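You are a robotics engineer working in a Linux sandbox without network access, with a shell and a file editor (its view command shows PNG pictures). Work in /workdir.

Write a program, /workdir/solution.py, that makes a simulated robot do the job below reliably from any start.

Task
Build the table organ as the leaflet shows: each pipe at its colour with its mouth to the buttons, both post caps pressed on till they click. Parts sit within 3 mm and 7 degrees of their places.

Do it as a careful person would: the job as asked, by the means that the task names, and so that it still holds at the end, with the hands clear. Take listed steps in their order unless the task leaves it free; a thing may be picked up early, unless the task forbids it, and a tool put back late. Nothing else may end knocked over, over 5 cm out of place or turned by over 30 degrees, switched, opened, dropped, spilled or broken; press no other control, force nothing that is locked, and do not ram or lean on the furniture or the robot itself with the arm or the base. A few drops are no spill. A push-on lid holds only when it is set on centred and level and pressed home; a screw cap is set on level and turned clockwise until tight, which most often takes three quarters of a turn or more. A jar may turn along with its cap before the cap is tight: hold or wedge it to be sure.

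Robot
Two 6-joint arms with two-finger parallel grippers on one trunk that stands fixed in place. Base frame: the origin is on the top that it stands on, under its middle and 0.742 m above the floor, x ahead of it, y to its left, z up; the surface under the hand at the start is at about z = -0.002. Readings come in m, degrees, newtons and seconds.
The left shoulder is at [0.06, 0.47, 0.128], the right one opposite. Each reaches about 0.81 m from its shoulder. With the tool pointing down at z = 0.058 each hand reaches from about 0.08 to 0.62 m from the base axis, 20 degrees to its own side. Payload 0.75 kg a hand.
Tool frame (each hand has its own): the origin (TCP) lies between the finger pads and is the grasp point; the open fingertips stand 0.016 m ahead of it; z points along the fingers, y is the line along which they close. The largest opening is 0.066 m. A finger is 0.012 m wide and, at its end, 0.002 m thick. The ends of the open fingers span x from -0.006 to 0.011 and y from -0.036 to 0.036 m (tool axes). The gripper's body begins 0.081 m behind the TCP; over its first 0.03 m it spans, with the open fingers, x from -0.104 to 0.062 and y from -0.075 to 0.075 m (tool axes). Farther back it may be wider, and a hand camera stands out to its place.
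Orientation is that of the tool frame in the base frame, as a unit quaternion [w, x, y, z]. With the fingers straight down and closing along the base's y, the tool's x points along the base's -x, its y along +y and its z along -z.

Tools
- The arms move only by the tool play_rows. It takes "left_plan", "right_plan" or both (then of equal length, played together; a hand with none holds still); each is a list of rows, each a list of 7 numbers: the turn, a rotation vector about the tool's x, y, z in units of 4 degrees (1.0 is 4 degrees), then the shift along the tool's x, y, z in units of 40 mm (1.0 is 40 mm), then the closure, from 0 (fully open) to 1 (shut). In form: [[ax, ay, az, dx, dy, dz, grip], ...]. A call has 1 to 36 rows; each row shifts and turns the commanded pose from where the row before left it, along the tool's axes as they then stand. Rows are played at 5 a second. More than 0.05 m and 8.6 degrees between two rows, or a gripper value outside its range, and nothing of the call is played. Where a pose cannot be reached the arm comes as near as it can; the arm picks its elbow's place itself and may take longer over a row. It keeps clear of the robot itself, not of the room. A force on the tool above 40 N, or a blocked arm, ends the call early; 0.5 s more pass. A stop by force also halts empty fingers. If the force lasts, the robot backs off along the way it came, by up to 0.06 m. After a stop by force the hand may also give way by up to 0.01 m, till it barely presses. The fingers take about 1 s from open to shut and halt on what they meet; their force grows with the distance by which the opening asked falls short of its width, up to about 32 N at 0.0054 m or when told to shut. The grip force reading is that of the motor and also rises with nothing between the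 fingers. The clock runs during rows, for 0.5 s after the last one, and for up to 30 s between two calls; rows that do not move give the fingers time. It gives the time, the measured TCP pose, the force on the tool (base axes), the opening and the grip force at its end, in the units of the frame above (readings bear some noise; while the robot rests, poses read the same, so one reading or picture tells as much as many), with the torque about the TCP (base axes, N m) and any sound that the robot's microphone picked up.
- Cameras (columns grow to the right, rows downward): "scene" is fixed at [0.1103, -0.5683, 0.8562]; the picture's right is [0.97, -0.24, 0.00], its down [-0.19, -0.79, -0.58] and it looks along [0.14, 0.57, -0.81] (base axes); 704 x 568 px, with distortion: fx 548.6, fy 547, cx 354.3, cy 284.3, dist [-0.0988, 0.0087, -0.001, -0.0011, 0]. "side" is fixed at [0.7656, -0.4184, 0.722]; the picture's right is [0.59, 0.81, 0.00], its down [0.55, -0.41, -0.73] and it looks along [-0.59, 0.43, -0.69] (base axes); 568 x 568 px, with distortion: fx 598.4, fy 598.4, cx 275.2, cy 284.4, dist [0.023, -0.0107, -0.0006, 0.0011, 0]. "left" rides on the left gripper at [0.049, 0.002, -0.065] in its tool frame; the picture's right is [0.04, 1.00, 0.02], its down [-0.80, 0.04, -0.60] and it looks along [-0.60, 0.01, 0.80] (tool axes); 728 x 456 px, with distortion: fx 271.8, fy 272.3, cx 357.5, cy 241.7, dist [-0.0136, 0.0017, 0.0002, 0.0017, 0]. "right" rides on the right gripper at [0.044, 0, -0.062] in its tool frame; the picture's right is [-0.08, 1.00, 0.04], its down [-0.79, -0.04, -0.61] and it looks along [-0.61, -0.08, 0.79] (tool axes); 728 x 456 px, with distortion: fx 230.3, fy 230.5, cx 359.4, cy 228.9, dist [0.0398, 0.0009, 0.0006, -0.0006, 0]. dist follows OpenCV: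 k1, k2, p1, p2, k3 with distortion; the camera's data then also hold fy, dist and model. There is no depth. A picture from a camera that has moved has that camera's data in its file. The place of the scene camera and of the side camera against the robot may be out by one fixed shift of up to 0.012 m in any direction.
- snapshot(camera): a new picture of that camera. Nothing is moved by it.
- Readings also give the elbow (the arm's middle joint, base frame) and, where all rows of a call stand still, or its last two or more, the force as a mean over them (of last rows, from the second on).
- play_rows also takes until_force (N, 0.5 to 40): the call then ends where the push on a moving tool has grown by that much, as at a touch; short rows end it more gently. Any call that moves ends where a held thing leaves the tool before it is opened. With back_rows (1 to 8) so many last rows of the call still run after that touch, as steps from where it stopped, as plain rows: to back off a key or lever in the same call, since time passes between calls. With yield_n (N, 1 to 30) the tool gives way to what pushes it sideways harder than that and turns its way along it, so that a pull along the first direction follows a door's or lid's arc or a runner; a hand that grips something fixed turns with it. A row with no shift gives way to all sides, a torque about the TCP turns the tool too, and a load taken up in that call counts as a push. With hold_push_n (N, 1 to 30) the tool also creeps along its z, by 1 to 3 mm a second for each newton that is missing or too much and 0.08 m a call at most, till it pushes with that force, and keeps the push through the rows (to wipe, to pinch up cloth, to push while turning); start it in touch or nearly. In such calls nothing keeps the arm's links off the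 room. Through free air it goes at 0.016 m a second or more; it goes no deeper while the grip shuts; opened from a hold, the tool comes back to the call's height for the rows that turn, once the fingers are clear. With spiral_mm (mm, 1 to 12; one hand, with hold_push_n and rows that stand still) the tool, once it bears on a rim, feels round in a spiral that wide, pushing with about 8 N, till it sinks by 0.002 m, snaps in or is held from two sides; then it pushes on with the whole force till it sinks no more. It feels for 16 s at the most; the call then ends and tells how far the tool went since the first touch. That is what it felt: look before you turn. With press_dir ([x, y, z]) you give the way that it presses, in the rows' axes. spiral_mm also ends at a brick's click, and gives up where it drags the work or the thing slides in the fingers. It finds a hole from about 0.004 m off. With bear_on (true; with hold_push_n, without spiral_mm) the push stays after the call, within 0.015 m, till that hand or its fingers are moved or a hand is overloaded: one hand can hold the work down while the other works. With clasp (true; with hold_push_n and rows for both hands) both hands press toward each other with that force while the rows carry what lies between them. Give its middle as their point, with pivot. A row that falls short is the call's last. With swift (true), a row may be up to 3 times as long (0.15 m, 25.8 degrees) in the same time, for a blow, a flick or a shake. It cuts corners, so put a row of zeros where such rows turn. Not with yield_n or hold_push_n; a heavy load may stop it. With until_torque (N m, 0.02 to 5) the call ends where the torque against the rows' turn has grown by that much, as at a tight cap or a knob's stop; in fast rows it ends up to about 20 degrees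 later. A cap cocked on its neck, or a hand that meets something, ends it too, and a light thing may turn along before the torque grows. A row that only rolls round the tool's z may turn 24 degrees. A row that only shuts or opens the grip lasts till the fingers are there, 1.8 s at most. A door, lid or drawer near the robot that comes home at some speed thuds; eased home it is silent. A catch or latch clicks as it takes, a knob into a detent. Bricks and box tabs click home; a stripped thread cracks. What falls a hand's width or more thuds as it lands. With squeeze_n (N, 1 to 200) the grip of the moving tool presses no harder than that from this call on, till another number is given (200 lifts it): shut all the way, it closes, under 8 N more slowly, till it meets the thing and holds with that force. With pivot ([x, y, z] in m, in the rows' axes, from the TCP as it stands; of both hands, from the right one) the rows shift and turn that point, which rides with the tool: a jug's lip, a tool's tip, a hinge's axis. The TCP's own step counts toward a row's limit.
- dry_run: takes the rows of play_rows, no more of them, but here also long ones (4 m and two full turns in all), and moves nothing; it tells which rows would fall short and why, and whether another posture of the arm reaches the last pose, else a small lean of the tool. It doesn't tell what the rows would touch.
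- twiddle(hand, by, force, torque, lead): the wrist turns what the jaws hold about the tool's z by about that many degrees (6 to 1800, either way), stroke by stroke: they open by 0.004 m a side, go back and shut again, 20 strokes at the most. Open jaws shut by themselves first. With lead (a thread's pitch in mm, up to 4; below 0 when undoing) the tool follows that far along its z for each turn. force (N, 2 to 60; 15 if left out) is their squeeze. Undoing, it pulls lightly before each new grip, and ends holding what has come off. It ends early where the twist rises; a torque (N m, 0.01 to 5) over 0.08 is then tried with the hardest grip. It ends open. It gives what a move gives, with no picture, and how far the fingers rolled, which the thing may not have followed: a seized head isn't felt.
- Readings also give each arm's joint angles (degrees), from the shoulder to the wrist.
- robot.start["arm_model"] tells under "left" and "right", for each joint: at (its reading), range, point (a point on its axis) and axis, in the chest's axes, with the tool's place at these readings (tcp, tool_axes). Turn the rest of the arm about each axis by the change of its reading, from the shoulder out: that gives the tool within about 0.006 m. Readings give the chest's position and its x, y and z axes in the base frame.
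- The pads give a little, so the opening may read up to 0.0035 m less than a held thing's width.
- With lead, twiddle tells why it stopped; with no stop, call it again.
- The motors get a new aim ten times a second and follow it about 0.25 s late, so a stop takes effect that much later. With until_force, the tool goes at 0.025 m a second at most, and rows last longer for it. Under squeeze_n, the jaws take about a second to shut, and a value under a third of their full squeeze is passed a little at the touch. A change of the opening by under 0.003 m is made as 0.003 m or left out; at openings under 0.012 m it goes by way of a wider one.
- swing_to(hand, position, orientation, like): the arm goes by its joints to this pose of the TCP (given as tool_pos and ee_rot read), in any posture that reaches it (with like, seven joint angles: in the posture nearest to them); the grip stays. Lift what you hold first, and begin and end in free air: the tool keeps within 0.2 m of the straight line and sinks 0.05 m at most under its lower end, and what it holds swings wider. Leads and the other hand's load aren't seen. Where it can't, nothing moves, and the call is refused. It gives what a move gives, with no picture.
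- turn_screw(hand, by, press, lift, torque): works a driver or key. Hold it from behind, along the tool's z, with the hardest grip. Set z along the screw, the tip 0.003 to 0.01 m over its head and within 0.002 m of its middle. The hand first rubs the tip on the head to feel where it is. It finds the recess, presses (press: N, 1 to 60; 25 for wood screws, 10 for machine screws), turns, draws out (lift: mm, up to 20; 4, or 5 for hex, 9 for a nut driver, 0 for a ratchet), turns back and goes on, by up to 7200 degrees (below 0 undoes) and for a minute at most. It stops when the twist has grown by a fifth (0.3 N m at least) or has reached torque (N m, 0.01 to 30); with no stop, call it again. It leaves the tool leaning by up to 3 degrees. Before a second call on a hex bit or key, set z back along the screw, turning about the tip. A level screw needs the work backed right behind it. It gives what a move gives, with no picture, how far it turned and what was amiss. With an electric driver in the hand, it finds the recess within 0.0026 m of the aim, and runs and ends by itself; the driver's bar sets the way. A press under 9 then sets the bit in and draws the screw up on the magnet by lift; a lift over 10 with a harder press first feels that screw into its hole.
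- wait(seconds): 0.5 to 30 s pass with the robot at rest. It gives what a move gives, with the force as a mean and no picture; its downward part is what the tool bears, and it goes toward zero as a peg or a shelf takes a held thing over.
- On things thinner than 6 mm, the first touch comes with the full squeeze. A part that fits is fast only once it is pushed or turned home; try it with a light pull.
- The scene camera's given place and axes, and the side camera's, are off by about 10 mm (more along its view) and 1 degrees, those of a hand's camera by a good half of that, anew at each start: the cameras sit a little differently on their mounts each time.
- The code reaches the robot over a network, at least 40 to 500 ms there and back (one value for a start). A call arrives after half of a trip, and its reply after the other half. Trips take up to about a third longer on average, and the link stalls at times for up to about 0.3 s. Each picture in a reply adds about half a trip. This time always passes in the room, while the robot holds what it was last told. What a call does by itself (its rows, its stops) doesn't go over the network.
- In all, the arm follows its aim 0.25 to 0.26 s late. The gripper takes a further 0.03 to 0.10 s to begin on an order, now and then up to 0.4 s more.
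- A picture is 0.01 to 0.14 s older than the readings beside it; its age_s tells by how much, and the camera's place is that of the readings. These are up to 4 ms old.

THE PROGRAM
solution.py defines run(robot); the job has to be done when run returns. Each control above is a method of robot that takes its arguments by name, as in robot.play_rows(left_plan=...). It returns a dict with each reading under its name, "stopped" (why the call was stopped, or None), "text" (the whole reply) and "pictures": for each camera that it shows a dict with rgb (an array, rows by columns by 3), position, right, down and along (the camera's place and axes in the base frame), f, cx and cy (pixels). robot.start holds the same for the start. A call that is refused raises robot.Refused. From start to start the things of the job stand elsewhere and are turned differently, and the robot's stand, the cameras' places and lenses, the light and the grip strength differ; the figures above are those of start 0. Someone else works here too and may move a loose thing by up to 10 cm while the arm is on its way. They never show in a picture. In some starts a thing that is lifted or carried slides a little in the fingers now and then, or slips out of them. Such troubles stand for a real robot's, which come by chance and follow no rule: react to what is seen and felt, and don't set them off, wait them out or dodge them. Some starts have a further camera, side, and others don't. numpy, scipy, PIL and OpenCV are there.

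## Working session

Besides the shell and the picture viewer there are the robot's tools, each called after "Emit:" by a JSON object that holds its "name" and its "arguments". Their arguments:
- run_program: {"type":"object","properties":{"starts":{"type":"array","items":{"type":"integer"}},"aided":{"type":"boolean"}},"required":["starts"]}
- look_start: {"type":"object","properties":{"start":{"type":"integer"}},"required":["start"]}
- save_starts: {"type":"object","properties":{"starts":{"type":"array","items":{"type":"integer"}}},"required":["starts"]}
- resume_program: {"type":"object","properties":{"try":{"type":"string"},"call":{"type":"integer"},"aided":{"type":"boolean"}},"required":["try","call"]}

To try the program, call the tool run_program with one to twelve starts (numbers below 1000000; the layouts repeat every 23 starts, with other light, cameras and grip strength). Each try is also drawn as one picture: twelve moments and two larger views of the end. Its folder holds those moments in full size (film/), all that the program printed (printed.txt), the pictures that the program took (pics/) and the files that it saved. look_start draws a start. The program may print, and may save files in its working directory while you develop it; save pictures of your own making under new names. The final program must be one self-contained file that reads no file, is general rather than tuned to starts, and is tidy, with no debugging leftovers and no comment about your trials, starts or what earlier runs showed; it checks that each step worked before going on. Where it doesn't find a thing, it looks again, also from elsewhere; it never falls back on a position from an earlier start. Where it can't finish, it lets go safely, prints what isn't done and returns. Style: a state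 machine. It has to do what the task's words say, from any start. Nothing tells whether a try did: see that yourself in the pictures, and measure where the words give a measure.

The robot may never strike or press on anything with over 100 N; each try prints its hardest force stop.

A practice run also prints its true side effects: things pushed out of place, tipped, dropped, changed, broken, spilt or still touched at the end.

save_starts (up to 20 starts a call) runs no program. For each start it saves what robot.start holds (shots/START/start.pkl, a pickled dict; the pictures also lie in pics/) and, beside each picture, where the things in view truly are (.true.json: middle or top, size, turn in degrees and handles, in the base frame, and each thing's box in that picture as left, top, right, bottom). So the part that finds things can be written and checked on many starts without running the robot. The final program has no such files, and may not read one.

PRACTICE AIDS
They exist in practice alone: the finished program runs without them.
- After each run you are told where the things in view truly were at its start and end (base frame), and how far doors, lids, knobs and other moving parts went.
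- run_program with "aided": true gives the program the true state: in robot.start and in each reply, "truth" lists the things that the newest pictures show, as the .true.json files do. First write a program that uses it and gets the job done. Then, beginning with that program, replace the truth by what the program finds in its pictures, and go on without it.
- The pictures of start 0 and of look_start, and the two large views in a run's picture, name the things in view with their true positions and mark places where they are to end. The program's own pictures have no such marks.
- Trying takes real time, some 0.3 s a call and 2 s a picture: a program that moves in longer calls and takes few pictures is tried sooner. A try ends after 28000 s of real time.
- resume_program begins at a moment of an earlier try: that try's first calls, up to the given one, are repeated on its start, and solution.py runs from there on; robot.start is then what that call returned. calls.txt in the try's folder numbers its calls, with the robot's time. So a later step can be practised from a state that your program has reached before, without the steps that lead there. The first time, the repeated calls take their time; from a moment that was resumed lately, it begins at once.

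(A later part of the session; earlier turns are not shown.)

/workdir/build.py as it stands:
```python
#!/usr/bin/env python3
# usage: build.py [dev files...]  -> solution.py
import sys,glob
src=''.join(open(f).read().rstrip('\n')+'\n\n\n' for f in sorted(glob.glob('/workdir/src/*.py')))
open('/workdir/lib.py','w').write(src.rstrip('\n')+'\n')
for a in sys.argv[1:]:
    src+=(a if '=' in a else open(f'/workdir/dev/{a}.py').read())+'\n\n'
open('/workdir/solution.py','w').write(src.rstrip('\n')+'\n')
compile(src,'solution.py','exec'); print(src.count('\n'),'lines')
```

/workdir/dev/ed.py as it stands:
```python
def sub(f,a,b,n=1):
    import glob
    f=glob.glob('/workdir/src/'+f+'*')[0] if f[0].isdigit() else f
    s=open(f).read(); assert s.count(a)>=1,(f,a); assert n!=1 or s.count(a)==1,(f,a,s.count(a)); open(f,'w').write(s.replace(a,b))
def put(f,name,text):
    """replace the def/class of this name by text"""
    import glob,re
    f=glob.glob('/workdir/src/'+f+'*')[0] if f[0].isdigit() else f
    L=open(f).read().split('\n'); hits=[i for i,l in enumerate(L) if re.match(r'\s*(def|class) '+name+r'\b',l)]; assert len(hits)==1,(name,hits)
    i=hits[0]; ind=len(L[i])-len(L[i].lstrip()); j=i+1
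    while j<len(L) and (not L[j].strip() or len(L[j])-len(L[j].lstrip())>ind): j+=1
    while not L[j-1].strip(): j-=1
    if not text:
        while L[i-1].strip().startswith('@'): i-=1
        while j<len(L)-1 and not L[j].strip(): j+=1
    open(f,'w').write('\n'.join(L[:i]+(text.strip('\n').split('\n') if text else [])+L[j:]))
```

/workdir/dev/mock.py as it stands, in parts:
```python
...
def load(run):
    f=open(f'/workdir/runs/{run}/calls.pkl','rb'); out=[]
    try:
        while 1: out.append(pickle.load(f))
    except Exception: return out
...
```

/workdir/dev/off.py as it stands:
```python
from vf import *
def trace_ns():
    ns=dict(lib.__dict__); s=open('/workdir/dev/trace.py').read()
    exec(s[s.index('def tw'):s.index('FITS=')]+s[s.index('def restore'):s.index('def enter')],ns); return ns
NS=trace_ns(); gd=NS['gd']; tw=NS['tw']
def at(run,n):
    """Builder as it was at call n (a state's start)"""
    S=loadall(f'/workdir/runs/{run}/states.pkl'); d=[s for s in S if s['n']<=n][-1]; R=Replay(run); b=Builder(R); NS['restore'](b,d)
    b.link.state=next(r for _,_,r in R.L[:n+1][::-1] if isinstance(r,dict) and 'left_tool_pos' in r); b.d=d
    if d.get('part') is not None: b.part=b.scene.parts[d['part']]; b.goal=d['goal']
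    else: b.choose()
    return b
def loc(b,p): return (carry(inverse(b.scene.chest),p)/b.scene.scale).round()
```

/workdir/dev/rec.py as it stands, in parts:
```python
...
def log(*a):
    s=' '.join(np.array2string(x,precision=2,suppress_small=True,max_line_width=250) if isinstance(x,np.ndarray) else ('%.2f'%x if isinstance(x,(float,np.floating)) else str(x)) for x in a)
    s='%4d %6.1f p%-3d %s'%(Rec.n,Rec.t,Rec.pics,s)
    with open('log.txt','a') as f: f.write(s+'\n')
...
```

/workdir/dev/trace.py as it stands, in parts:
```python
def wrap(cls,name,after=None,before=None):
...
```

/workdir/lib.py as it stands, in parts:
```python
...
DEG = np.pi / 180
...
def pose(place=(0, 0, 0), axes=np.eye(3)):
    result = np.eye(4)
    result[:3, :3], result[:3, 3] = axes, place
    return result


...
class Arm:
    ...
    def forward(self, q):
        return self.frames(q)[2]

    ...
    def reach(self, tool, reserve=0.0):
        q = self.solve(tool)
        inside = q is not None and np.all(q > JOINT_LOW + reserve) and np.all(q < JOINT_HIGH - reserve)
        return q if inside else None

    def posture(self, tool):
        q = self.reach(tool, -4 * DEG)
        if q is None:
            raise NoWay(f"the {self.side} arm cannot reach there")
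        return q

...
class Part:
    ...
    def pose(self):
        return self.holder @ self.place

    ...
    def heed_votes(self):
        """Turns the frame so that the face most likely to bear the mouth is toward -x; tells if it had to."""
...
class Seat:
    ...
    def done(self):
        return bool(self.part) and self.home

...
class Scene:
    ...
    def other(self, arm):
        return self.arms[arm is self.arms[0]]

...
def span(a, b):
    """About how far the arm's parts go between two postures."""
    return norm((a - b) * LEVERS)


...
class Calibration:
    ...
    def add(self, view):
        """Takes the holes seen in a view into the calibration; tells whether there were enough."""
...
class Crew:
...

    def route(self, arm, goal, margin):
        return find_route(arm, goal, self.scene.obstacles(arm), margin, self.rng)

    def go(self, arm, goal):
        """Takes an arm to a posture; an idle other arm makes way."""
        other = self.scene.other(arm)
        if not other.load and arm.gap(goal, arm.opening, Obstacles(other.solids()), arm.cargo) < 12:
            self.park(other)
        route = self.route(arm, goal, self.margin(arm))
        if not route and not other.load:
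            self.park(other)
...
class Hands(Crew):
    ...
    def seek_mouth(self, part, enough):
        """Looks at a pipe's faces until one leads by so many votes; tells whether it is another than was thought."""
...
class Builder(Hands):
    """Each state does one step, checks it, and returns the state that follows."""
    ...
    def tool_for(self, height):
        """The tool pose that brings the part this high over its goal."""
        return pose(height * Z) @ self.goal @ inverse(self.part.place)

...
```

```bash
cd /workdir && ./py dev/vf.py 023_start29 3 420 221:f 225:f 226:f; ./lg 023_start29 726 752 | head -20; for s in 41 64 57; do grep -B4 -A12 "SETBACK pick" runs/023_start$s/log.txt | grep -Ev "travel|sight|  line" | cut -c1-150; done
```

```text
726 p219 spot teal pipe True NO
726 p219 spot teal pipe False [-6. 9. 4.] [-0.0 -0.0 0.9] [0. 0. 0. 0.]
729 p220 confirm False [0. 0. 0.] [0. 0. 0.] [-6.0 9.2 4.4]
732 p221 confirm True [7.2 8.4 -0.8] [0.0 -2.3 2.4] [4.7 17.4 3.8]
732 p221 STATE pick teal pipe cpu 146
741 p224 mouth False [0. 0. 0. 0.] [0. 0. 0. 0.]
741 p224 chain r(h94 p45 a90)
745 p225 confirm True [1.6 -1.9 5.4] [-0.6 5.5 1.2] [-0.3 15.2 8.9]
746 p225 line r 19 err(tool) [0.5 2.1 0.3 0.1 0.1 0.1]
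747 p225 line r 15 err(tool) [0.3 -2.0 -0.7 -0.1 0.1 -0.2]
748 p225 grip r 18.60
749 p225 line r 95 err(tool) [0.6 0.9 0.5 0.1 -0.0 -0.0]
749 p225 STATE plan teal pipe cpu 147
750 p226 measure right FAILED
750 p226 chain r(h93 p45 a90)
750 p226 STATE present teal pipe cpu 148
 150  328.1 p47  STATE pick left cap cpu 41
 150  328.1 p47  chain l(h9 p135 a30) resting l(h9 p60 a30)
 154  340.3 p48  confirm False [0. 0. 0.] [0. 0. 0.] [-226.5   317.46  -26.75]
 154  340.3 p48  SETBACK pick the brass cap was not seen in its place
 154  340.3 p48  STATE recover left cap cpu 43
 159  348.7 p49  board [0.18 0.28 0.   0.   0.   0.03]
 163  355.1 p50  confirm False [0. 0. 0.] [0. 0. 0.] [-226.5   317.46  -26.75]
 166  359.3 p51  confirm False [0. 0. 0.] [0. 0. 0.] [-226.5   317.46  -26.75]
 166  359.3 p51  STATE find left cap cpu 45
 145  350.9 p46  STATE pick left cap cpu 38
 145  350.9 p46  chain l(h9 p0 a-0)
 149  359.6 p47  confirm False [0. 0. 0.] [0. 0. 0.] [-229.92  279.72  -55.62]
 149  359.6 p47  SETBACK pick the brass cap was not seen in its place
 149  359.6 p47  STATE recover left cap cpu 39
 154  370.1 p48  board [0.18 0.59 0.   0.   0.   0.22]
 158  376.8 p49  confirm False [0. 0. 0.] [0. 0. 0.] [-229.92  279.72  -55.62]
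 161  382.0 p50  confirm False [0. 0. 0.] [0. 0. 0.] [-229.92  279.72  -55.62]
 161  382.0 p50  STATE find left cap cpu 41
 192  400.1 p57  STATE pick right cap cpu 40
 192  400.1 p57  chain r(h9 p-120 a180) resting r(h9 p-45 a180)
 196  406.6 p58  confirm False [0. 0. 0.] [0. 0. 0.] [-245.76 -327.36  -41.44]
 196  406.6 p58  SETBACK pick the brass cap was not seen in its place
 196  406.6 p58  STATE recover right cap cpu 42
 204  423.8 p59  board [-0.11 -0.28  0.    0.    0.   -0.05]
 207  430.7 p60  confirm False [0. 0. 0.] [0. 0. 0.] [-245.76 -327.36  -41.44]
 210  434.1 p61  confirm False [0. 0. 0.] [0. 0. 0.] [-245.76 -327.36  -41.44]
```

View /workdir/tmp/m.png

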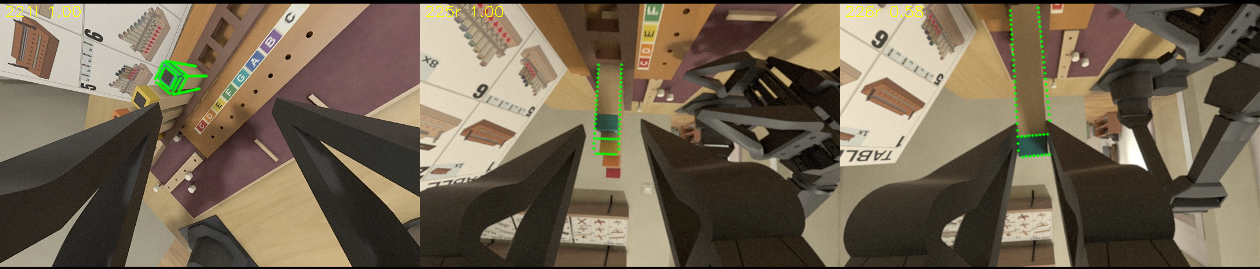

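```bash
cd /workdir && for s in 41 64 57; do grep -E "spot brass|grip" runs/023_start$s/log.txt | grep -v NO | head -5 | cut -c1-150; done; ./py dev/vf.py 023_start41 3 420 48:f 50:f 51:f && cp tmp/m.png tmp/m1.png && ./py dev/vf.py 023_start64 3 420 47:f 49:f 50:f && cp tmp/m.png tmp/m2.png && ./py dev/vf.py 023_start57 3 420 58:f 60:f 61:f && python3 -c "
import cv2,numpy as np
cv2.imwrite('tmp/m.png',np.vstack([cv2.imread('tmp/%s.png'%n) for n in('m1','m2','m')]))"
```

```text
 117  248.7 p36  spot brass cap False [-119. -333.  -39.] [-1.   -0.06  0.  ] 
 117  248.7 p36  spot brass cap False [-224.  290.  -44.] [-0.5  -0.87  0.  ] 
 124  271.7 p37  grip r 40.40
 172  370.4 p53  spot brass cap False [-259.  375.  -45.] [-0.59 -0.81  0.01] 
 182  387.7 p55  grip l 15.60
 116  275.8 p36  spot brass cap False [-117. -331.  -38.] [-0.97 -0.2  -0.12] 
 116  275.8 p36  spot brass cap False [-230.  280.  -56.] [-0.04 -0.11  0.99] 
 123  300.3 p37  grip r 40.30
 167  390.0 p52  spot brass cap False [-245.  335.  -40.] [-0.85 -0.53 -0.05] 
 177  411.1 p54  grip l 15.40
 116  251.3 p36  spot brass cap False [-182.  354.  -37.] [-0.95  0.3  -0.07] 
 116  251.3 p36  spot brass cap False [-246. -327.  -41.] [-0.22 -0.97 -0.06] 
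 123  275.3 p37  grip r 40.30
 152  326.8 p47  grip l 14.60
 182  382.6 p57  grip l 0.00
```

View /workdir/tmp/m.png

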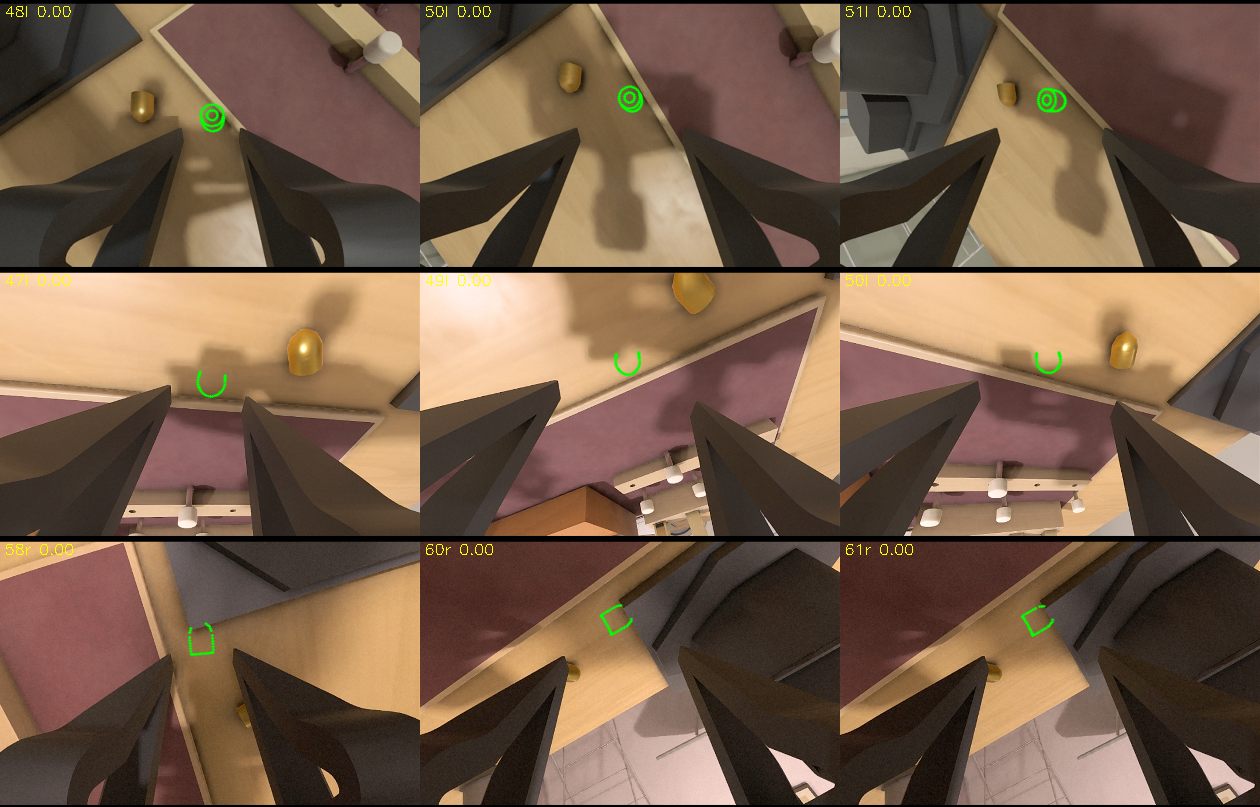

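```bash
cd /workdir && grep -n "ORDER\|SKIP\|PAT" dev/trace.py | cut -c1-240; cat dev/drop.py
```

```text
70:    if 'ORDER' in globals():
72:        def choose(): b.seats.sort(key=lambda s:ORDER.index(s.kind[0]) if s.kind[0] in ORDER else 9); [setattr(s,'steps',999) for s in b.seats if s.kind[0] not in ORDER or s.name in globals().get('SKIP','')]; return ch()
75:    if 'PAT' in globals(): Builder.PATIENCE=PAT
# practice only: lets go of carried parts at random moments to exercise the recovery states
_main=main
def main(robot):
    rng=np.random.default_rng(int(abs(robot.start['left_tool_pos'][0])*1e4)+globals().get('SEED',0))
    span_={'rack':35,'cap':70,'pipe':420,'button':300}
    due={k:sorted(rng.integers(2,span_[k]*globals().get('SPAN',1),DROPS.count(k[0]))) for k in span_}; count=dict.fromkeys(span_,0); arms={}
    init=Arm.__init__
    def init2(s,link,side): init(s,link,side); arms[side]=s
    Arm.__init__=init2
    call=Link.call
    def call2(s,control,**k):
        if control=='play_rows' and len(k)==1:
            (key,rows),=k.items(); arm=arms[key[:-5]]; p=arm.load
            if p and rows[0][6]==1 and np.abs(np.array(rows)[:,:6]).max()>0:
                n=due[p.kind][0]-count[p.kind] if due[p.kind] else 99; count[p.kind]+=len(rows)
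                if n<len(rows):
                    due[p.kind].pop(0); g=1-(p.shape.width+4)/66
                    call(s,control,**{key:rows[:max(n,1)]})
                    log('DROP',p.name,'at',carry(inverse(B[0].scene.chest),p.middle)/B[0].scene.scale,p.pose[:3,2])
                    call(s,control,**{key:[[0]*6+[g]]*3}); call(s,control,**{key:[[0]*6+[1]]*2})
                    return 'the held thing left the tool'
        return call(s,control,**k)
    Link.call=call2
    B=[]; wrap(Builder,'work',before=B.append)
    _main(robot)
```

```bash
cd /workdir && cat > dev/wrongway.py <<'E'
# practice only: makes the program believe in a wrong mouth for some pipes until the review
_main=main
def main(robot):
    global note_mouth
    honest=note_mouth; fool={'yellow':2,'blue':1}; done=set(); over=[]
    def note_mouth(scene,part,*a):
        if over or part.colour not in done: honest(scene,part,*a)
    pick=Builder.pick
    def pick2(s):
        p=s.part
        if p.kind=='pipe' and p.colour in fool and p.colour not in done:
            s.seek_mouth(p,0.35); done.add(p.colour); p.votes[:]=0; p.votes[fool[p.colour]]=3; p.heed_votes(); log('FOOLED',p.name)
        return pick(s)
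    pick2.__name__='pick'; Builder.pick=pick2
    wrap(Builder,'review',before=over.append)
    _main(robot)
E
python3 build.py rec trace wrongway "TMAX=4000; ORDER='rcp'"
```

```text
2537 lines
```

Emit:
{"name": "run_program", "arguments": {"starts": [29,31,48], "aided": true}}

```text
start 29: the program ran to its end; ended at 1835 s after 878 calls; force stops 0; side effects: none; picture: runs/024_start29/film.png
truly, at the start (base frame, m): pipe rack middle [0.277, 0.08, 0.017], turned 96.0 degrees; red tipped pipe middle [0.431, 0.381, 0.096], turned 95.0 degrees; organ button middle [0.406, 0.249, 0.023], turned -105.0 degrees; orange tipped pipe middle [0.441, 0.276, 0.087], turned -177.0 degrees; organ button middle [0.314, 0.305, 0.023], turned -159.0 degrees; yellow tipped pipe middle [0.489, -0.233, 0.08], turned 95.0 degrees; organ button middle [0.282, 0.327, 0.023], turned -177.0 degrees; green tipped pipe middle [0.427, 0.434, 0.076], turned 101.0 degrees; organ button middle [0.343, 0.455, 0.023], turned 149.0 degrees; teal tipped pipe middle [0.484, -0.18, 0.069], turned -177.0 degrees; organ button middle [0.416, -0.108, 0.023], turned -50.0 degrees; blue tipped pipe middle [0.436, 0.329, 0.064], turned 95.0 degrees; organ button middle [0.347, -0.209, 0.023], turned 179.0 degrees; purple tipped pipe middle [0.494, -0.286, 0.059], turned 101.0 degrees; organ button middle [0.402, -0.237, 0.023], turned 101.0 degrees; white tipped pipe middle [0.479, -0.127, 0.056], turned 95.0 degrees
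truly, at the end (base frame, m): pipe rack middle [0.426, 0.074, 0.105], turned 96.0 degrees; red tipped pipe middle [0.415, 0.171, 0.128], turned -84.0 degrees; organ button middle [0.406, 0.249, 0.023], turned -105.0 degrees; orange tipped pipe middle [0.417, 0.143, 0.119], turned -84.0 degrees; organ button middle [0.315, 0.305, 0.023], turned -159.0 degrees; yellow tipped pipe middle [0.421, 0.115, 0.112], turned -84.0 degrees; organ button middle [0.283, 0.326, 0.023], turned -177.0 degrees; green tipped pipe middle [0.424, 0.088, 0.108], turned -84.0 degrees; organ button middle [0.343, 0.455, 0.023], turned 149.0 degrees; teal tipped pipe middle [0.427, 0.06, 0.101], turned -84.0 degrees; organ button middle [0.416, -0.108, 0.023], turned -50.0 degrees; blue tipped pipe middle [0.43, 0.032, 0.096], turned -84.0 degrees; organ button middle [0.347, -0.209, 0.023], turned 179.0 degrees; purple tipped pipe middle [0.433, 0.004, 0.09], turned -84.0 degrees; organ button middle [0.402, -0.237, 0.023], turned 101.0 degrees; white tipped pipe middle [0.436, -0.023, 0.088], turned -84.0 degrees
Setback: the left arm was stopped: stopped in row 6 (left hand): the held thing left the tool; the commanded pose is now the measured one
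Setback: the yellow pipe does not sit as it should
Setback: no free way for the left arm
Setback: no free way for the left arm
Setback: no free way for the left arm
Setback: the yellow pipe was not seen in its place
Setback: the blue pipe does not sit as it should
Not done: button 4, button 3, button 2, button 1, button 5, button 6, button 7, button 8

start 31: the program ran to its end; ended at 2547 s after 1314 calls; force stops 0; side effects: none; picture: runs/024_start31/film.png
truly, at the start (base frame, m): pipe rack middle [0.258, 0.084, 0.017], turned 94.0 degrees; red tipped pipe middle [0.464, -0.156, 0.095], turned -86.0 degrees; organ button middle [0.38, 0.305, 0.023], turned 168.0 degrees; orange tipped pipe middle [0.429, 0.4, 0.086], turned -88.0 degrees; organ button middle [0.345, 0.36, 0.023], turned 28.0 degrees; yellow tipped pipe middle [0.436, 0.295, 0.079], turned 94.0 degrees; organ button middle [0.324, 0.393, 0.023], turned 2.0 degrees; green tipped pipe middle [0.426, 0.452, 0.076], turned 94.0 degrees; organ button middle [0.305, 0.515, 0.016], turned 164.0 degrees; teal tipped pipe middle [0.471, -0.26, 0.069], turned 94.0 degrees; organ button middle [0.373, -0.09, 0.023], turned -7.0 degrees; blue tipped pipe middle [0.432, 0.348, 0.064], turned 178.0 degrees; organ button middle [0.425, -0.159, 0.023], turned -154.0 degrees; purple tipped pipe middle [0.468, -0.208, 0.058], turned 94.0 degrees; organ button middle [0.332, -0.211, 0.023], turned -143.0 degrees; white tipped pipe middle [0.461, -0.103, 0.056], turned 94.0 degrees
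truly, at the end (base frame, m): pipe rack middle [0.411, 0.096, 0.105], turned -87.0 degrees; red tipped pipe middle [0.406, 0.193, 0.127], turned -87.0 degrees; organ button middle [0.38, 0.305, 0.023], turned 168.0 degrees; orange tipped pipe middle [0.408, 0.166, 0.118], turned -87.0 degrees; organ button middle [0.345, 0.36, 0.023], turned 28.0 degrees; yellow tipped pipe middle [0.173, 0.081, 0.012], turned 135.0 degrees; organ button middle [0.325, 0.393, 0.023], turned 2.0 degrees; green tipped pipe middle [0.41, 0.11, 0.107], turned -87.0 degrees; organ button middle [0.305, 0.515, 0.016], turned 164.0 degrees; teal tipped pipe middle [0.412, 0.083, 0.1], turned -87.0 degrees; organ button middle [0.373, -0.09, 0.023], turned -7.0 degrees; blue tipped pipe middle [0.414, 0.056, 0.095], turned -87.0 degrees; organ button middle [0.425, -0.159, 0.023], turned -154.0 degrees; purple tipped pipe middle [0.415, 0.028, 0.09], turned -87.0 degrees; organ button middle [0.332, -0.211, 0.023], turned -143.0 degrees; white tipped pipe middle [0.417, 0.001, 0.087], turned -87.0 degrees
Setback: the brass cap was not seen in its place
Setback: the yellow pipe does not sit as it should
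Setback: no free way for the left arm
Setback: no free way for the left arm
Setback: no free way for the left arm
Setback: the yellow pipe was not seen in its place
Setback: no free way for the left arm
Setback: no free way for the left arm
Setback: no free way for the left arm
Setback: the yellow pipe was not seen in its place
Setback: no free way for the left arm
Setback: no free way for the left arm
Setback: no free way for the left arm
Setback: the yellow pipe was not seen in its place
Setback: no free way for the left arm
Setback: no free way for the left arm
Setback: no free way for the left arm
Setback: the yellow pipe was not seen in its place
Setback: the yellow pipe was not seen in its place
Setback: the yellow pipe was not seen in its place
Setback: no free way for the left arm
Setback: no free way for the left arm
Setback: no free way for the left arm
Setback: the yellow pipe was not seen in its place
Setback: the blue pipe does not sit as it should
Not done: yellow pipe, button 4, button 3, button 2, button 1, button 5, button 6, button 7, button 8

start 48: the program ran to its end; ended at 2124 s after 1034 calls; force stops 0; side effects: none; picture: runs/024_start48/film.png
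truly, at the start (base frame, m): pipe rack middle [0.222, -0.031, 0.014], turned 103.0 degrees; red tipped pipe middle [0.468, -0.234, 0.093], turned 103.0 degrees; organ button middle [0.281, 0.218, 0.02], turned -175.0 degrees; orange tipped pipe middle [0.325, 0.364, 0.084], turned 17.0 degrees; organ button middle [0.247, 0.237, 0.02], turned -141.0 degrees; yellow tipped pipe middle [0.337, 0.312, 0.077], turned 10.0 degrees; organ button middle [0.235, 0.288, 0.02], turned -70.0 degrees; green tipped pipe middle [0.362, 0.21, 0.073], turned 109.0 degrees; organ button middle [0.222, 0.339, 0.02], turned -77.0 degrees; teal tipped pipe middle [0.455, -0.182, 0.067], turned -72.0 degrees; organ button middle [0.422, -0.176, 0.02], turned 15.0 degrees; blue tipped pipe middle [0.492, -0.336, 0.061], turned -172.0 degrees; organ button middle [0.405, -0.224, 0.02], turned -154.0 degrees; purple tipped pipe middle [0.48, -0.285, 0.056], turned 14.0 degrees; organ button middle [0.429, -0.277, 0.02], turned 155.0 degrees; white tipped pipe middle [0.35, 0.261, 0.053], turned -73.0 degrees
truly, at the end (base frame, m): pipe rack middle [0.378, 0.008, 0.103], turned 103.0 degrees; red tipped pipe middle [0.355, 0.102, 0.125], turned -77.0 degrees; organ button middle [0.281, 0.218, 0.02], turned -175.0 degrees; orange tipped pipe middle [0.362, 0.075, 0.116], turned -77.0 degrees; organ button middle [0.247, 0.237, 0.02], turned -141.0 degrees; yellow tipped pipe middle [0.368, 0.048, 0.109], turned -76.0 degrees; organ button middle [0.235, 0.288, 0.02], turned -70.0 degrees; green tipped pipe middle [0.374, 0.021, 0.105], turned -77.0 degrees; organ button middle [0.223, 0.34, 0.02], turned -77.0 degrees; teal tipped pipe middle [0.381, -0.006, 0.098], turned -77.0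 degrees; organ button middle [0.422, -0.175, 0.02], turned 15.0 degrees; blue tipped pipe middle [0.387, -0.033, 0.093], turned -77.0 degrees; organ button middle [0.405, -0.224, 0.02], turned -154.0 degrees; purple tipped pipe middle [0.394, -0.061, 0.088], turned -77.0 degrees; organ button middle [0.429, -0.277, 0.02], turned 155.0 degrees; white tipped pipe middle [0.4, -0.088, 0.085], turned -77.0 degrees
Setback: the yellow pipe does not sit as it should
Setback: no free way for the right arm
Setback: no free way for the right arm
Setback: no free way for the right arm
Setback: no free way for the right arm
Setback: no free way for the right arm
Setback: no free way for the right arm
Setback: no free way for the right arm
Setback: no free way for the right arm
Setback: no free way for the right arm
Setback: no free way for the right arm
Setback: no free way for the right arm
Setback: no free way for the right arm
Setback: no free way for the right arm
Setback: no free way for the right arm
Setback: no free way for the right arm
Setback: no free way for the right arm
Setback: no free way for the right arm
Setback: no free way for the right arm
Setback: no free way for the right arm
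Setback: no free way for the right arm
Setback: no free way for the right arm
Setback: no free way for the right arm
Setback: no free way for the right arm
Setback: no free way for the right arm
Setback: no free way for the right arm
Setback: no free way for the right arm
Not done: button 4, button 3, button 2, button 1, button 5, button 6, button 7, button 8
```

```bash
cd /workdir && cat src/40_paths.py; n=$(grep -m1 "STATE review" runs/024_start31/log.txt | awk '{print $1}'); ./lg 024_start31 $n $((n+130)) "TEXT|travel|  sight|board|grip|measure" | head -60; n=$(grep -m1 "STATE review" runs/024_start48/log.txt | awk '{print $1}'); ./lg 024_start48 $n $((n+90)) "TEXT|travel|  sight|board|grip|measure" | head -40
```

```text
# ---------------------------------------------------------------- paths and viewpoints

LEVERS = np.array([450, 450, 350, 150, 200, 110])


def span(a, b):
    """About how far the arm's parts go between two postures."""
    return norm((a - b) * LEVERS)


def find_route(arm, goal, obstacles, margin, rng):
    """Corners of a joint path that keeps the margin, save where its ends themselves do not."""
    start, opening, cargo = arm.joints, arm.opening, arm.cargo
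    ends = [(q, arm.gap(q, opening, obstacles, cargo) - 1.5) for q in (start, goal)]

    def free(q):
        needed = min(margin, *(gap + 0.12 * span(q, end) for end, gap in ends))
        return arm.gap(q, opening, obstacles, cargo) >= needed

    def clear(a, b):
        count = int(span(a, b) / 14) + 2
        order = sorted(range(1, count), key=lambda n: -(n & -n))
        return all(free(a + (b - a) * n / count) for n in order)

    def shortened(corners):
        for n in range(len(corners) - 1, 1, -1):
            if clear(corners[0], corners[n]):
                return corners[:1] + shortened(corners[n:])
        return corners[:1] + shortened(corners[1:]) if corners else []

    if clear(start, goal):
        return [start, goal]
    trees = [[start]], [[goal]]
    for attempt in range(500):
        side = attempt % 2
        if attempt < 60:
            way = unit(Z + attempt / 60 * rng.normal(size=3)) * rng.uniform(40, 170)
            q = arm.solve(pose(way) @ arm.forward(ends[side][0]))
        else:
            q = start + (goal - start) * rng.uniform(-0.1, 1.1, 6)
            q += rng.normal((0, -15, 0, 0, 0, 0), 10 + attempt / 25) * DEG
        if q is None:
            continue
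        q = np.clip(q, JOINT_LOW, JOINT_HIGH)
        if not free(q):
            continue
        branches = [next((branch for branch in sorted(tree, key=lambda b: span(b[-1], q))[:3]
                          if clear(branch[-1], q)), None) for tree in trees]
        if all(branches):
            return shortened(branches[0] + [q] + branches[1][::-1])
        for tree, branch in zip(trees, branches):
            if branch:
                tree.append(branch + [q])
    return None


def viewpoints(arm, target, direction, distance, squint=19 * DEG):
    """Postures in which the hand's camera sees a target, past the fingers, from a direction."""
    toward = spin_z(np.arctan2(direction[1], direction[0])) @ spin_y(np.pi + np.arccos(direction[2]))
    for roll in np.arange(0, 360, 30) * DEG:
        axes = toward @ spin_z(roll) @ spin_y(squint)
        q = arm.reach(pose(target + distance * direction - axes @ arm.mount[:3, 3], axes), 2 * DEG)
        if q is not None:
            yield q


def hand_down(place, azimuth=0.0, pitch=0.0):
    """A tool pose whose fingers point down, and by the pitch toward the azimuth."""
    return pose(place, spin_z(azimuth) @ spin_y(np.pi - pitch))
746 p213 mouth False [6. -6. -6. -6.] [6. -6. -6. -6.]
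746 p213 STATE review white pipe cpu 91
754 p215 mouth False [1.3 -2.0 -0.7 -0.2] [1.3 -2.0 -0.7 -0.2]
764 p218 mouth True [-0.4 0. 0. 0.] [1. 0. -1.0 0.]
764 p218 SETBACK review the yellow pipe does not sit as it should
764 p218 STATE recover yellow pipe cpu 92
771 p220 confirm True [-0.3 -0.1 -0.2] [-0.1 -0.3 0.0] [0.1 43.1 -12.3]
771 p220 STATE pick yellow pipe cpu 94
771 p220 mouth False [1. 0. -1.0 0.] [1. 0. -1.0 0.]
771 p220 chain l(h132 p-30 a-90) meeting r(h84 p-115 a-0) meeting l(h132 p-30 a90)
776 p221 confirm True [0.0 1.4 -1.9] [1.6 0.1 0.0] [0.2 46.8 -14.3]
777 p221 line l 24 err(tool) [-0.1 0.1 -1.3 0.1 0.2 -0.2]
778 p221 line l 17 err(tool) [0.6 -0.8 -0.3 0.1 -0.2 0.2]
780 p221 line l 95 err(tool) [0.0 0.6 1.5 -0.2 0.0 -0.4]
780 p221 STATE plan yellow pipe cpu 94
781 p222 chain l(h132 p-30 a-90) meeting r(h84 p-115 a-0) meeting l(h132 p-30 a90)
781 p222 STATE hand_over yellow pipe cpu 95
790 p224 line r 25 err(tool) [-2.0 1.2 -0.4 -0.1 -0.2 0.6]
791 p224 line r 16 err(tool) [1.4 -0.7 -0.3 0.1 0.0 -0.3]
794 p224 line l 38 err(tool) [-0.3 -0.5 0.8 0.1 0.0 -0.0]
794 p224 STATE plan yellow pipe cpu 97
795 p225 chain r(h85 p-115 a-0) meeting l(h132 p-30 a90)
795 p225 STATE hand_over yellow pipe cpu 97
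802 p227 line l 28 err(tool) [0.4 0.0 0. -0.0 0.1 -0.3]
803 p227 line l 15 err(tool) [0.4 -0.5 0.2 0.2 0.2 0.1]
806 p227 line r 38 err(tool) [2.4 1.7 0.9 -0.1 0.1 -0.1]
806 p227 STATE plan yellow pipe cpu 98
807 p228 chain l(h130 p-30 a90)
807 p228 STATE present yellow pipe cpu 98
809 p228 SETBACK present no free way for the left arm
809 p228 STATE recover yellow pipe cpu 102
810 p228 STATE plan yellow pipe cpu 102
811 p229 chain l(h130 p-30 a90)
811 p229 STATE present yellow pipe cpu 102
811 p229 SETBACK present no free way for the left arm
811 p229 STATE recover yellow pipe cpu 106
812 p229 STATE plan yellow pipe cpu 106
813 p230 chain l(h130 p-30 a90)
813 p230 STATE present yellow pipe cpu 106
813 p230 SETBACK present no free way for the left arm
813 p230 STATE recover yellow pipe cpu 110
814 p230 STATE put_aside yellow pipe cpu 110
814 p230 STATE lay_down yellow pipe cpu 110
817 p230 line l 24 err(tool) [0.9 1. -2.1 -0.1 -0.1 -0.1]
818 p230 line l 13 err(tool) [-0.2 -0.3 0.6 -0.1 0.1 0.1]
820 p230 line l 38 err(tool) [-0.5 -0.8 1.1 -0.0 0.1 0.2]
820 p230 STATE pick yellow pipe cpu 111
820 p230 mouth False [1. 0. -6. 0.] [1. 0. -6. 0.]
820 p230 chain l(h132 p-30 a90)
823 p231 confirm False [0. 0. 0.] [0. 0. 0.] [-150.7 -0.8 -43.9]
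823 p231 SETBACK pick the yellow pipe was not seen in its place
823 p231 STATE recover yellow pipe cpu 111
831 p233 confirm False [0. 0. 0.] [0. 0. 0.] [-150.7 -0.8 -43.9]
834 p234 confirm False [0. 0. 0.] [0. 0. 0.] [-150.7 -0.8 -43.9]
834 p234 STATE find yellow pipe cpu 112
840 p236 spot yellow pipe True NO
840 p236 spot yellow pipe False [-179. 13. -41.] [-1. -0.0 -0.0] [0. 0. -1.0 -0.4]
843 p237 confirm True [2.8 2.2 3.6] [-0.0 -2.0 0.8] [-176. 16.4 -34.3]
843 p237 STATE pick yellow pipe cpu 114
846 p238 mouth True [0. 0. -1.0 -0.4] [0.7 -1.6 -0.4 0.]
633 p187 mouth False [6. -1.8 0. -0.2] [6. -1.8 0. -0.2]
633 p187 STATE review white pipe cpu 92
642 p189 mouth False [1.3 -0.3 -0.4 -4.0] [1.3 -0.3 -0.4 -4.0]
655 p193 mouth True [-0.3 0. 0. 0.] [0. -0.4 -2.7 -0.1]
655 p193 SETBACK review the yellow pipe does not sit as it should
655 p193 STATE recover yellow pipe cpu 94
662 p195 confirm True [2.3 -0.5 -2.5] [0.4 0.4 0.0] [1.7 43.1 -14.6]
662 p195 STATE pick yellow pipe cpu 95
665 p196 mouth False [0. -0.4 -2.7 -0.1] [0.4 -0.4 -2.7 -0.1]
665 p196 chain r(h134 p-45 a90) meeting l(h75 p-115 a-0) meeting r(h134 p-45 a-90)
669 p197 confirm True [-3.8 -0.6 1.3] [-0.9 -0.9 0.1] [-1.3 41.8 -13.2]
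670 p197 line r 23 err(tool) [-0.7 2.2 -0.2 0.1 -0.0 0.0]
671 p197 line r 16 err(tool) [0.9 -0.7 -0.5 0.0 0.0 -0.1]
673 p197 line r 95 err(tool) [-0.6 -1.0 1.5 -0.3 -0.0 0.1]
673 p197 STATE plan yellow pipe cpu 96
674 p198 chain r(h136 p-45 a90) meeting l(h75 p-115 a-0) meeting r(h134 p-45 a-90)
674 p198 STATE hand_over yellow pipe cpu 96
685 p200 line l 27 err(tool) [-1.2 -0.5 -0.6 0.1 -0.1 0.2]
686 p200 line l 16 err(tool) [0.2 0.6 0.3 -0.0 0.0 0.1]
689 p200 line r 38 err(tool) [0.5 0.2 0.3 -0.2 0.5 -0.1]
689 p200 STATE plan yellow pipe cpu 100
690 p201 chain l(h76 p-115 a-0) meeting r(h134 p-45 a-90)
690 p201 STATE hand_over yellow pipe cpu 100
697 p203 line r 23 err(tool) [-1.6 1.1 -0.4 -0.0 0.2 -0.3]
698 p203 line r 16 err(tool) [0.5 -0.0 -0.2 -0.0 -0.2 0.0]
701 p203 line l 38 err(tool) [-1.6 0.8 0.2 -0.4 0.0 -0.3]
701 p203 STATE plan yellow pipe cpu 101
702 p204 chain r(h133 p-44 a-90)
702 p204 STATE present yellow pipe cpu 101
704 p204 SETBACK present no free way for the right arm
704 p204 STATE recover yellow pipe cpu 106
709 p205 STATE plan yellow pipe cpu 106
710 p206 chain r(h133 p-43 a-90)
710 p206 STATE present yellow pipe cpu 106
712 p206 SETBACK present no free way for the right arm
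712 p206 STATE recover yellow pipe cpu 110
716 p207 STATE plan yellow pipe cpu 111
717 p208 chain r(h133 p-43 a-90)
717 p208 STATE present yellow pipe cpu 111
719 p208 SETBACK present no free way for the right arm
```

```bash
cd /workdir && sed -n 1,149p src/20_arm.py
```

```text
# ---------------------------------------------------------------- the arms

UPPER_ARM = np.array([59.55, 0.0, 300.0])
FOREARM, HAND = 300.0, 199.8
WIDEST = 66.0
PAD, TIP = np.array([2.0, 0.0, 12.0]), np.array([2.0, 0.0, 16.0])
GRIP_PLAY = leeway((3, 2, 3), (2, 5, 2))
JOINT_LOW = np.array([-165, -90, 22, -166, 14, -168]) * DEG
JOINT_HIGH = np.array([165, 66, 160, 166, 121, 168]) * DEG
USUAL_SAG = np.array([0, 0.115, 0.115, 0.45, 0.4, 0]) * DEG
USUAL_FRICTION = np.array([0.32, 0.24, 0.22, 0.1, 0.1, 0.25]) * DEG
LOAD_FRICTION = np.array([0, 0.055, 0.055, 0, 0, 0]) * DEG
HAND_SOLIDS = np.array([box((-37, 31), (-76, 76), (-112, -78)), box((-113, -62), (-27, 27), (-138, -88)),
                        box((-62, -36), (-14, 14), (-132, -108)), column(38, (-228, -112))])
UPPER_ARM_SOLID = taper(0, (-45, 45), (-45, 45), 330, (-35, 95), (-45, 45))
FOREARM_SOLID = column(38, (-20, 300))
HAND_SKIN = np.vstack([skin(solid, 24) for solid in HAND_SOLIDS])
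FOREARM_SKIN = skin(FOREARM_SOLID, 45)


def spin_z(angle):
    c, s = np.cos(angle), np.sin(angle)
    return np.array([[c, -s, 0], [s, c, 0], [0, 0, 1]])


def spin_y(angle):
    c, s = np.cos(angle), np.sin(angle)
    return np.array([[c, 0, s], [0, 1, 0], [-s, 0, c]])


def finger_solids(opening, levels=(16, -40, -50, -80)):
    """Both fingers in the tool frame, cut into slices at these levels of z."""
    table = np.array([(-80, -22, 24, 6, 29), (-50, -28, 33, 5, 29), (-40, -23, 26, 4.5, 26.5), (16, -4.5, 8.5, 0, 2)])

    def section(z, side):
        x0, x1, inner, outer = (np.interp(z, table[:, 0], table[:, n]) for n in range(1, 5))
        return z, (x0, x1), (side * (opening / 2 + inner), side * (opening / 2 + outer))

    return np.array([taper(*section(a, side), *section(b, side))
                     for side in (-1, 1) for a, b in zip(levels, levels[1:])])


@lru_cache(None)
def finger_skin(opening):
    slices = finger_solids(opening, (16, 6, -6, -22, -40, -50, -80))
    points = np.vstack([skin(solid, 9 - 0.2 * solid[:, 2].mean()) for solid in slices])
    return np.unique(points.round(3), axis=0)


class Arm:
    """One arm: its kinematics with the calibrated joint offsets, and its soft, sticking drive."""

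    def __init__(self, link, side):
        self.link, self.side = link, side
        self.sign = 1 if side == "left" else -1
        self.shoulder = np.array([60.0, self.sign * 470.0, 128.0])
        self.senses = np.array([-self.sign, 1, 1, -self.sign, 1, -self.sign])
        self.offsets, self.mount_error = np.zeros(6), np.zeros(6)
        self.sag, self.friction = USUAL_SAG.copy(), USUAL_FRICTION.copy()
        self.lags, self.residual, self.drag = [], np.zeros(6), np.zeros(6)
        self.command, self.in_step = self.read_tool, False
        self.grip, self.load, self.palette = 0.0, None, {"dark": [(35, 32, 28)]}
        picture = link.picture(side)
        self.mount = inverse(self.read_tool) @ camera_pose(picture)
        edges = np.array([(15, 15), np.array(picture["rgb"].shape[1::-1]) - 15])
        self.field = (edges - (picture["cx"], picture["cy"])) / picture["f"]
        x, y, z = self.mount[:3, 3]
        self.camera_solid = box((24, x + 17), (y - 11, y + 11), (-92, z + 4))
        self.camera_skin = skin(self.camera_solid, 16)

    @property
    def read_joints(self):
        return np.delete(self.link.state[self.side + "_joint angles"], 2) * self.senses * DEG

    @property
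    def read_tool(self):
        w, *vector = self.link.state[self.side + "_ee_rot"]
        vector = np.array(vector)
        told = turn(2 * np.arctan2(norm(vector), w) * unit(vector))
        axes = between(told, self.forward(self.read_joints), 0.4)[:3, :3]
        return pose(1000 * np.array(self.link.state[self.side + "_tool_pos"]), axes)

    @property
    def opening(self):
        return 1000 * self.link.state[self.side + "_opening"]

    @property
    def tool(self):
        return self.correction(self.read_joints) @ self.read_tool

    @property
    def joints(self):
        coarse = self.read_joints + self.offsets
        fine = self.solve(self.tool)
        return fine if fine is not None and np.abs(fine - coarse).max() < DEG else coarse

    @property
    def cargo(self):
        """Points on the load, in the tool frame."""
        return carry(self.load.place, self.load.shape.skin) if self.load else None

    @property
    def mount_fix(self):
        return twist(self.mount_error)

    def correction(self, read_joints):
        return self.forward(read_joints + self.offsets) @ inverse(self.forward(read_joints))

    def frames(self, q):
        """The frames of upper arm, forearm and tool."""
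        upper = spin_z(q[0]) @ spin_y(q[1])
        elbow = self.shoulder + upper @ UPPER_ARM
        fore = upper @ spin_y(q[2]) @ spin_z(q[3])
        hand = fore @ spin_y(q[4]) @ spin_z(q[5])
        tip = elbow + FOREARM * fore[:, 2] + HAND * hand[:, 2]
        return pose(self.shoulder, upper), pose(elbow, fore), pose(tip, hand)

    def forward(self, q):
        return self.frames(q)[2]

    def solve(self, tool):
        """Joint angles for a tool pose, elbow up and wrist not flipped; None if too far."""
        wrist = tool[:3, 3] - HAND * tool[:3, 2] - self.shoulder
        upper, crook = norm(UPPER_ARM), np.arctan2(UPPER_ARM[0], UPPER_ARM[2])
        cosine = (wrist @ wrist - upper ** 2 - FOREARM ** 2) / (2 * upper * FOREARM)
        if abs(cosine) > 1:
            return None
        waist, bend = np.arctan2(wrist[1], wrist[0]), np.arccos(cosine)
        lean = np.arctan2(norm(wrist[:2]), wrist[2]) - np.arctan2(FOREARM * np.sin(bend), upper + FOREARM * cosine)
        m = (spin_z(waist) @ spin_y(lean + bend)).T @ tool[:3, :3]
        return np.array([waist, lean - crook, bend + crook, np.arctan2(m[1, 2], m[0, 2]),
                         np.arctan2(norm(m[:2, 2]), m[2, 2]), np.arctan2(m[2, 1], -m[2, 0])])

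    def reach(self, tool, reserve=0.0):
        q = self.solve(tool)
        inside = q is not None and np.all(q > JOINT_LOW + reserve) and np.all(q < JOINT_HIGH - reserve)
        return q if inside else None

    def posture(self, tool):
        q = self.reach(tool, -4 * DEG)
        if q is None:
            raise NoWay(f"the {self.side} arm cannot reach there")
        return q

    def hand_solids(self, opening):
        return np.concatenate([finger_solids(opening), HAND_SOLIDS, [self.camera_solid]])

    def solids(self, q=None, opening=None):
        upper, fore, tool = self.frames(self.joints if q is None else q)
```

```bash
cd /workdir && cat > tmp/e.py <<'E'
from ed import *
sub('40','''def find_route(arm, goal, obstacles, margin, rng):
    """Corners of a joint path that keeps the margin, save where its ends themselves do not."""
    start, opening, cargo = arm.joints, arm.opening, arm.cargo
''','''def way_out(arm, q, obstacles, margin):
    """Postures that draw the load straight out of a tight place; q alone if there are none."""
    tool, least = arm.forward(q), arm.gap(q, arm.opening, obstacles, arm.cargo) - 2
    for way in (-X, Z, X, Y, -Y):
        postures = []
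        for distance in range(0, 180, 15):
            onward = arm.reach(tool @ pose(distance * arm.load.place[:3, :3] @ way), -4 * DEG)
            if onward is None or span(onward, (postures or [q])[-1]) > 120:
                break
            postures.append(onward)
            gap = arm.gap(onward, arm.opening, obstacles, arm.cargo)
            if gap >= margin:
                return postures
            if gap < least:
                break
    return [q]


def find_route(arm, start, goal, obstacles, margin, rng):
    """Corners of a joint path that keeps the margin, save where its ends themselves do not."""
    opening, cargo = arm.opening, arm.cargo
''')
put('70','route','''
    def route(self, arm, goal, margin):
        obstacles = self.scene.obstacles(arm)
        route = find_route(arm, arm.joints, goal, obstacles, margin, self.rng)
        if route or not arm.load:
            return route
        first, last = (way_out(arm, q, obstacles, margin) for q in (arm.joints, goal))
        route = find_route(arm, first[-1], last[-1], obstacles, margin, self.rng)
        return route and first[:-1] + route + last[-2::-1]
''')
E
./py tmp/e.py; python3 -c "print([1][-2::-1],[1,2,3][-2::-1])"; grep -n "find_route" dev/*.py | head -3; python3 build.py rec trace wrongway "TMAX=4000; ORDER='rcp'"; cat > tmp/t53.py <<'E'
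from off import *
for run,n in(('024_start31',807),('024_start48',702)):
    b=at(run,n); print(b.d.get('state'),b.part.name); arm=b.part.carrier; b.seat=[s for s in b.seats if s.name==b.part.name][0]
    o=b.scene.other(arm); o.solids=lambda *a:[]
    g=arm.posture(b.tool_for(b.seat.clear)); t=time.time(); r=b.route(arm,g,17); print(time.time()-t,r and [loc(b,(arm.forward(q)@b.part.place)[:3,3]) for q in r])
E
./py tmp/t53.py
```

```text
[] [2, 1]
2561 lines
present yellow pipe
1.6436939239501953 [array([-138., -187.,  126.]), array([-138., -187.,  256.]), array([-47.,  44.,  89.]), array([-32.,  44.,  89.]), array([-16.,  44.,  89.]), array([ 0., 44., 89.])]
present yellow pipe
1.6113440990447998 [array([  5.,  74., 229.]), array([-49.,  43., 192.]), array([-47.,  44.,  89.]), array([-31.,  44.,  89.]), array([-16.,  44.,  89.]), array([-0., 44., 89.])]
```

```bash
cd /workdir && python3 build.py rec trace "TMAX=4500"; rm -rf tmp/src_025; cp -r src tmp/src_025; df -h /workdir | tail -1
```

```text
2543 lines
/dev/vda        252G   21G   61G  26% /
```

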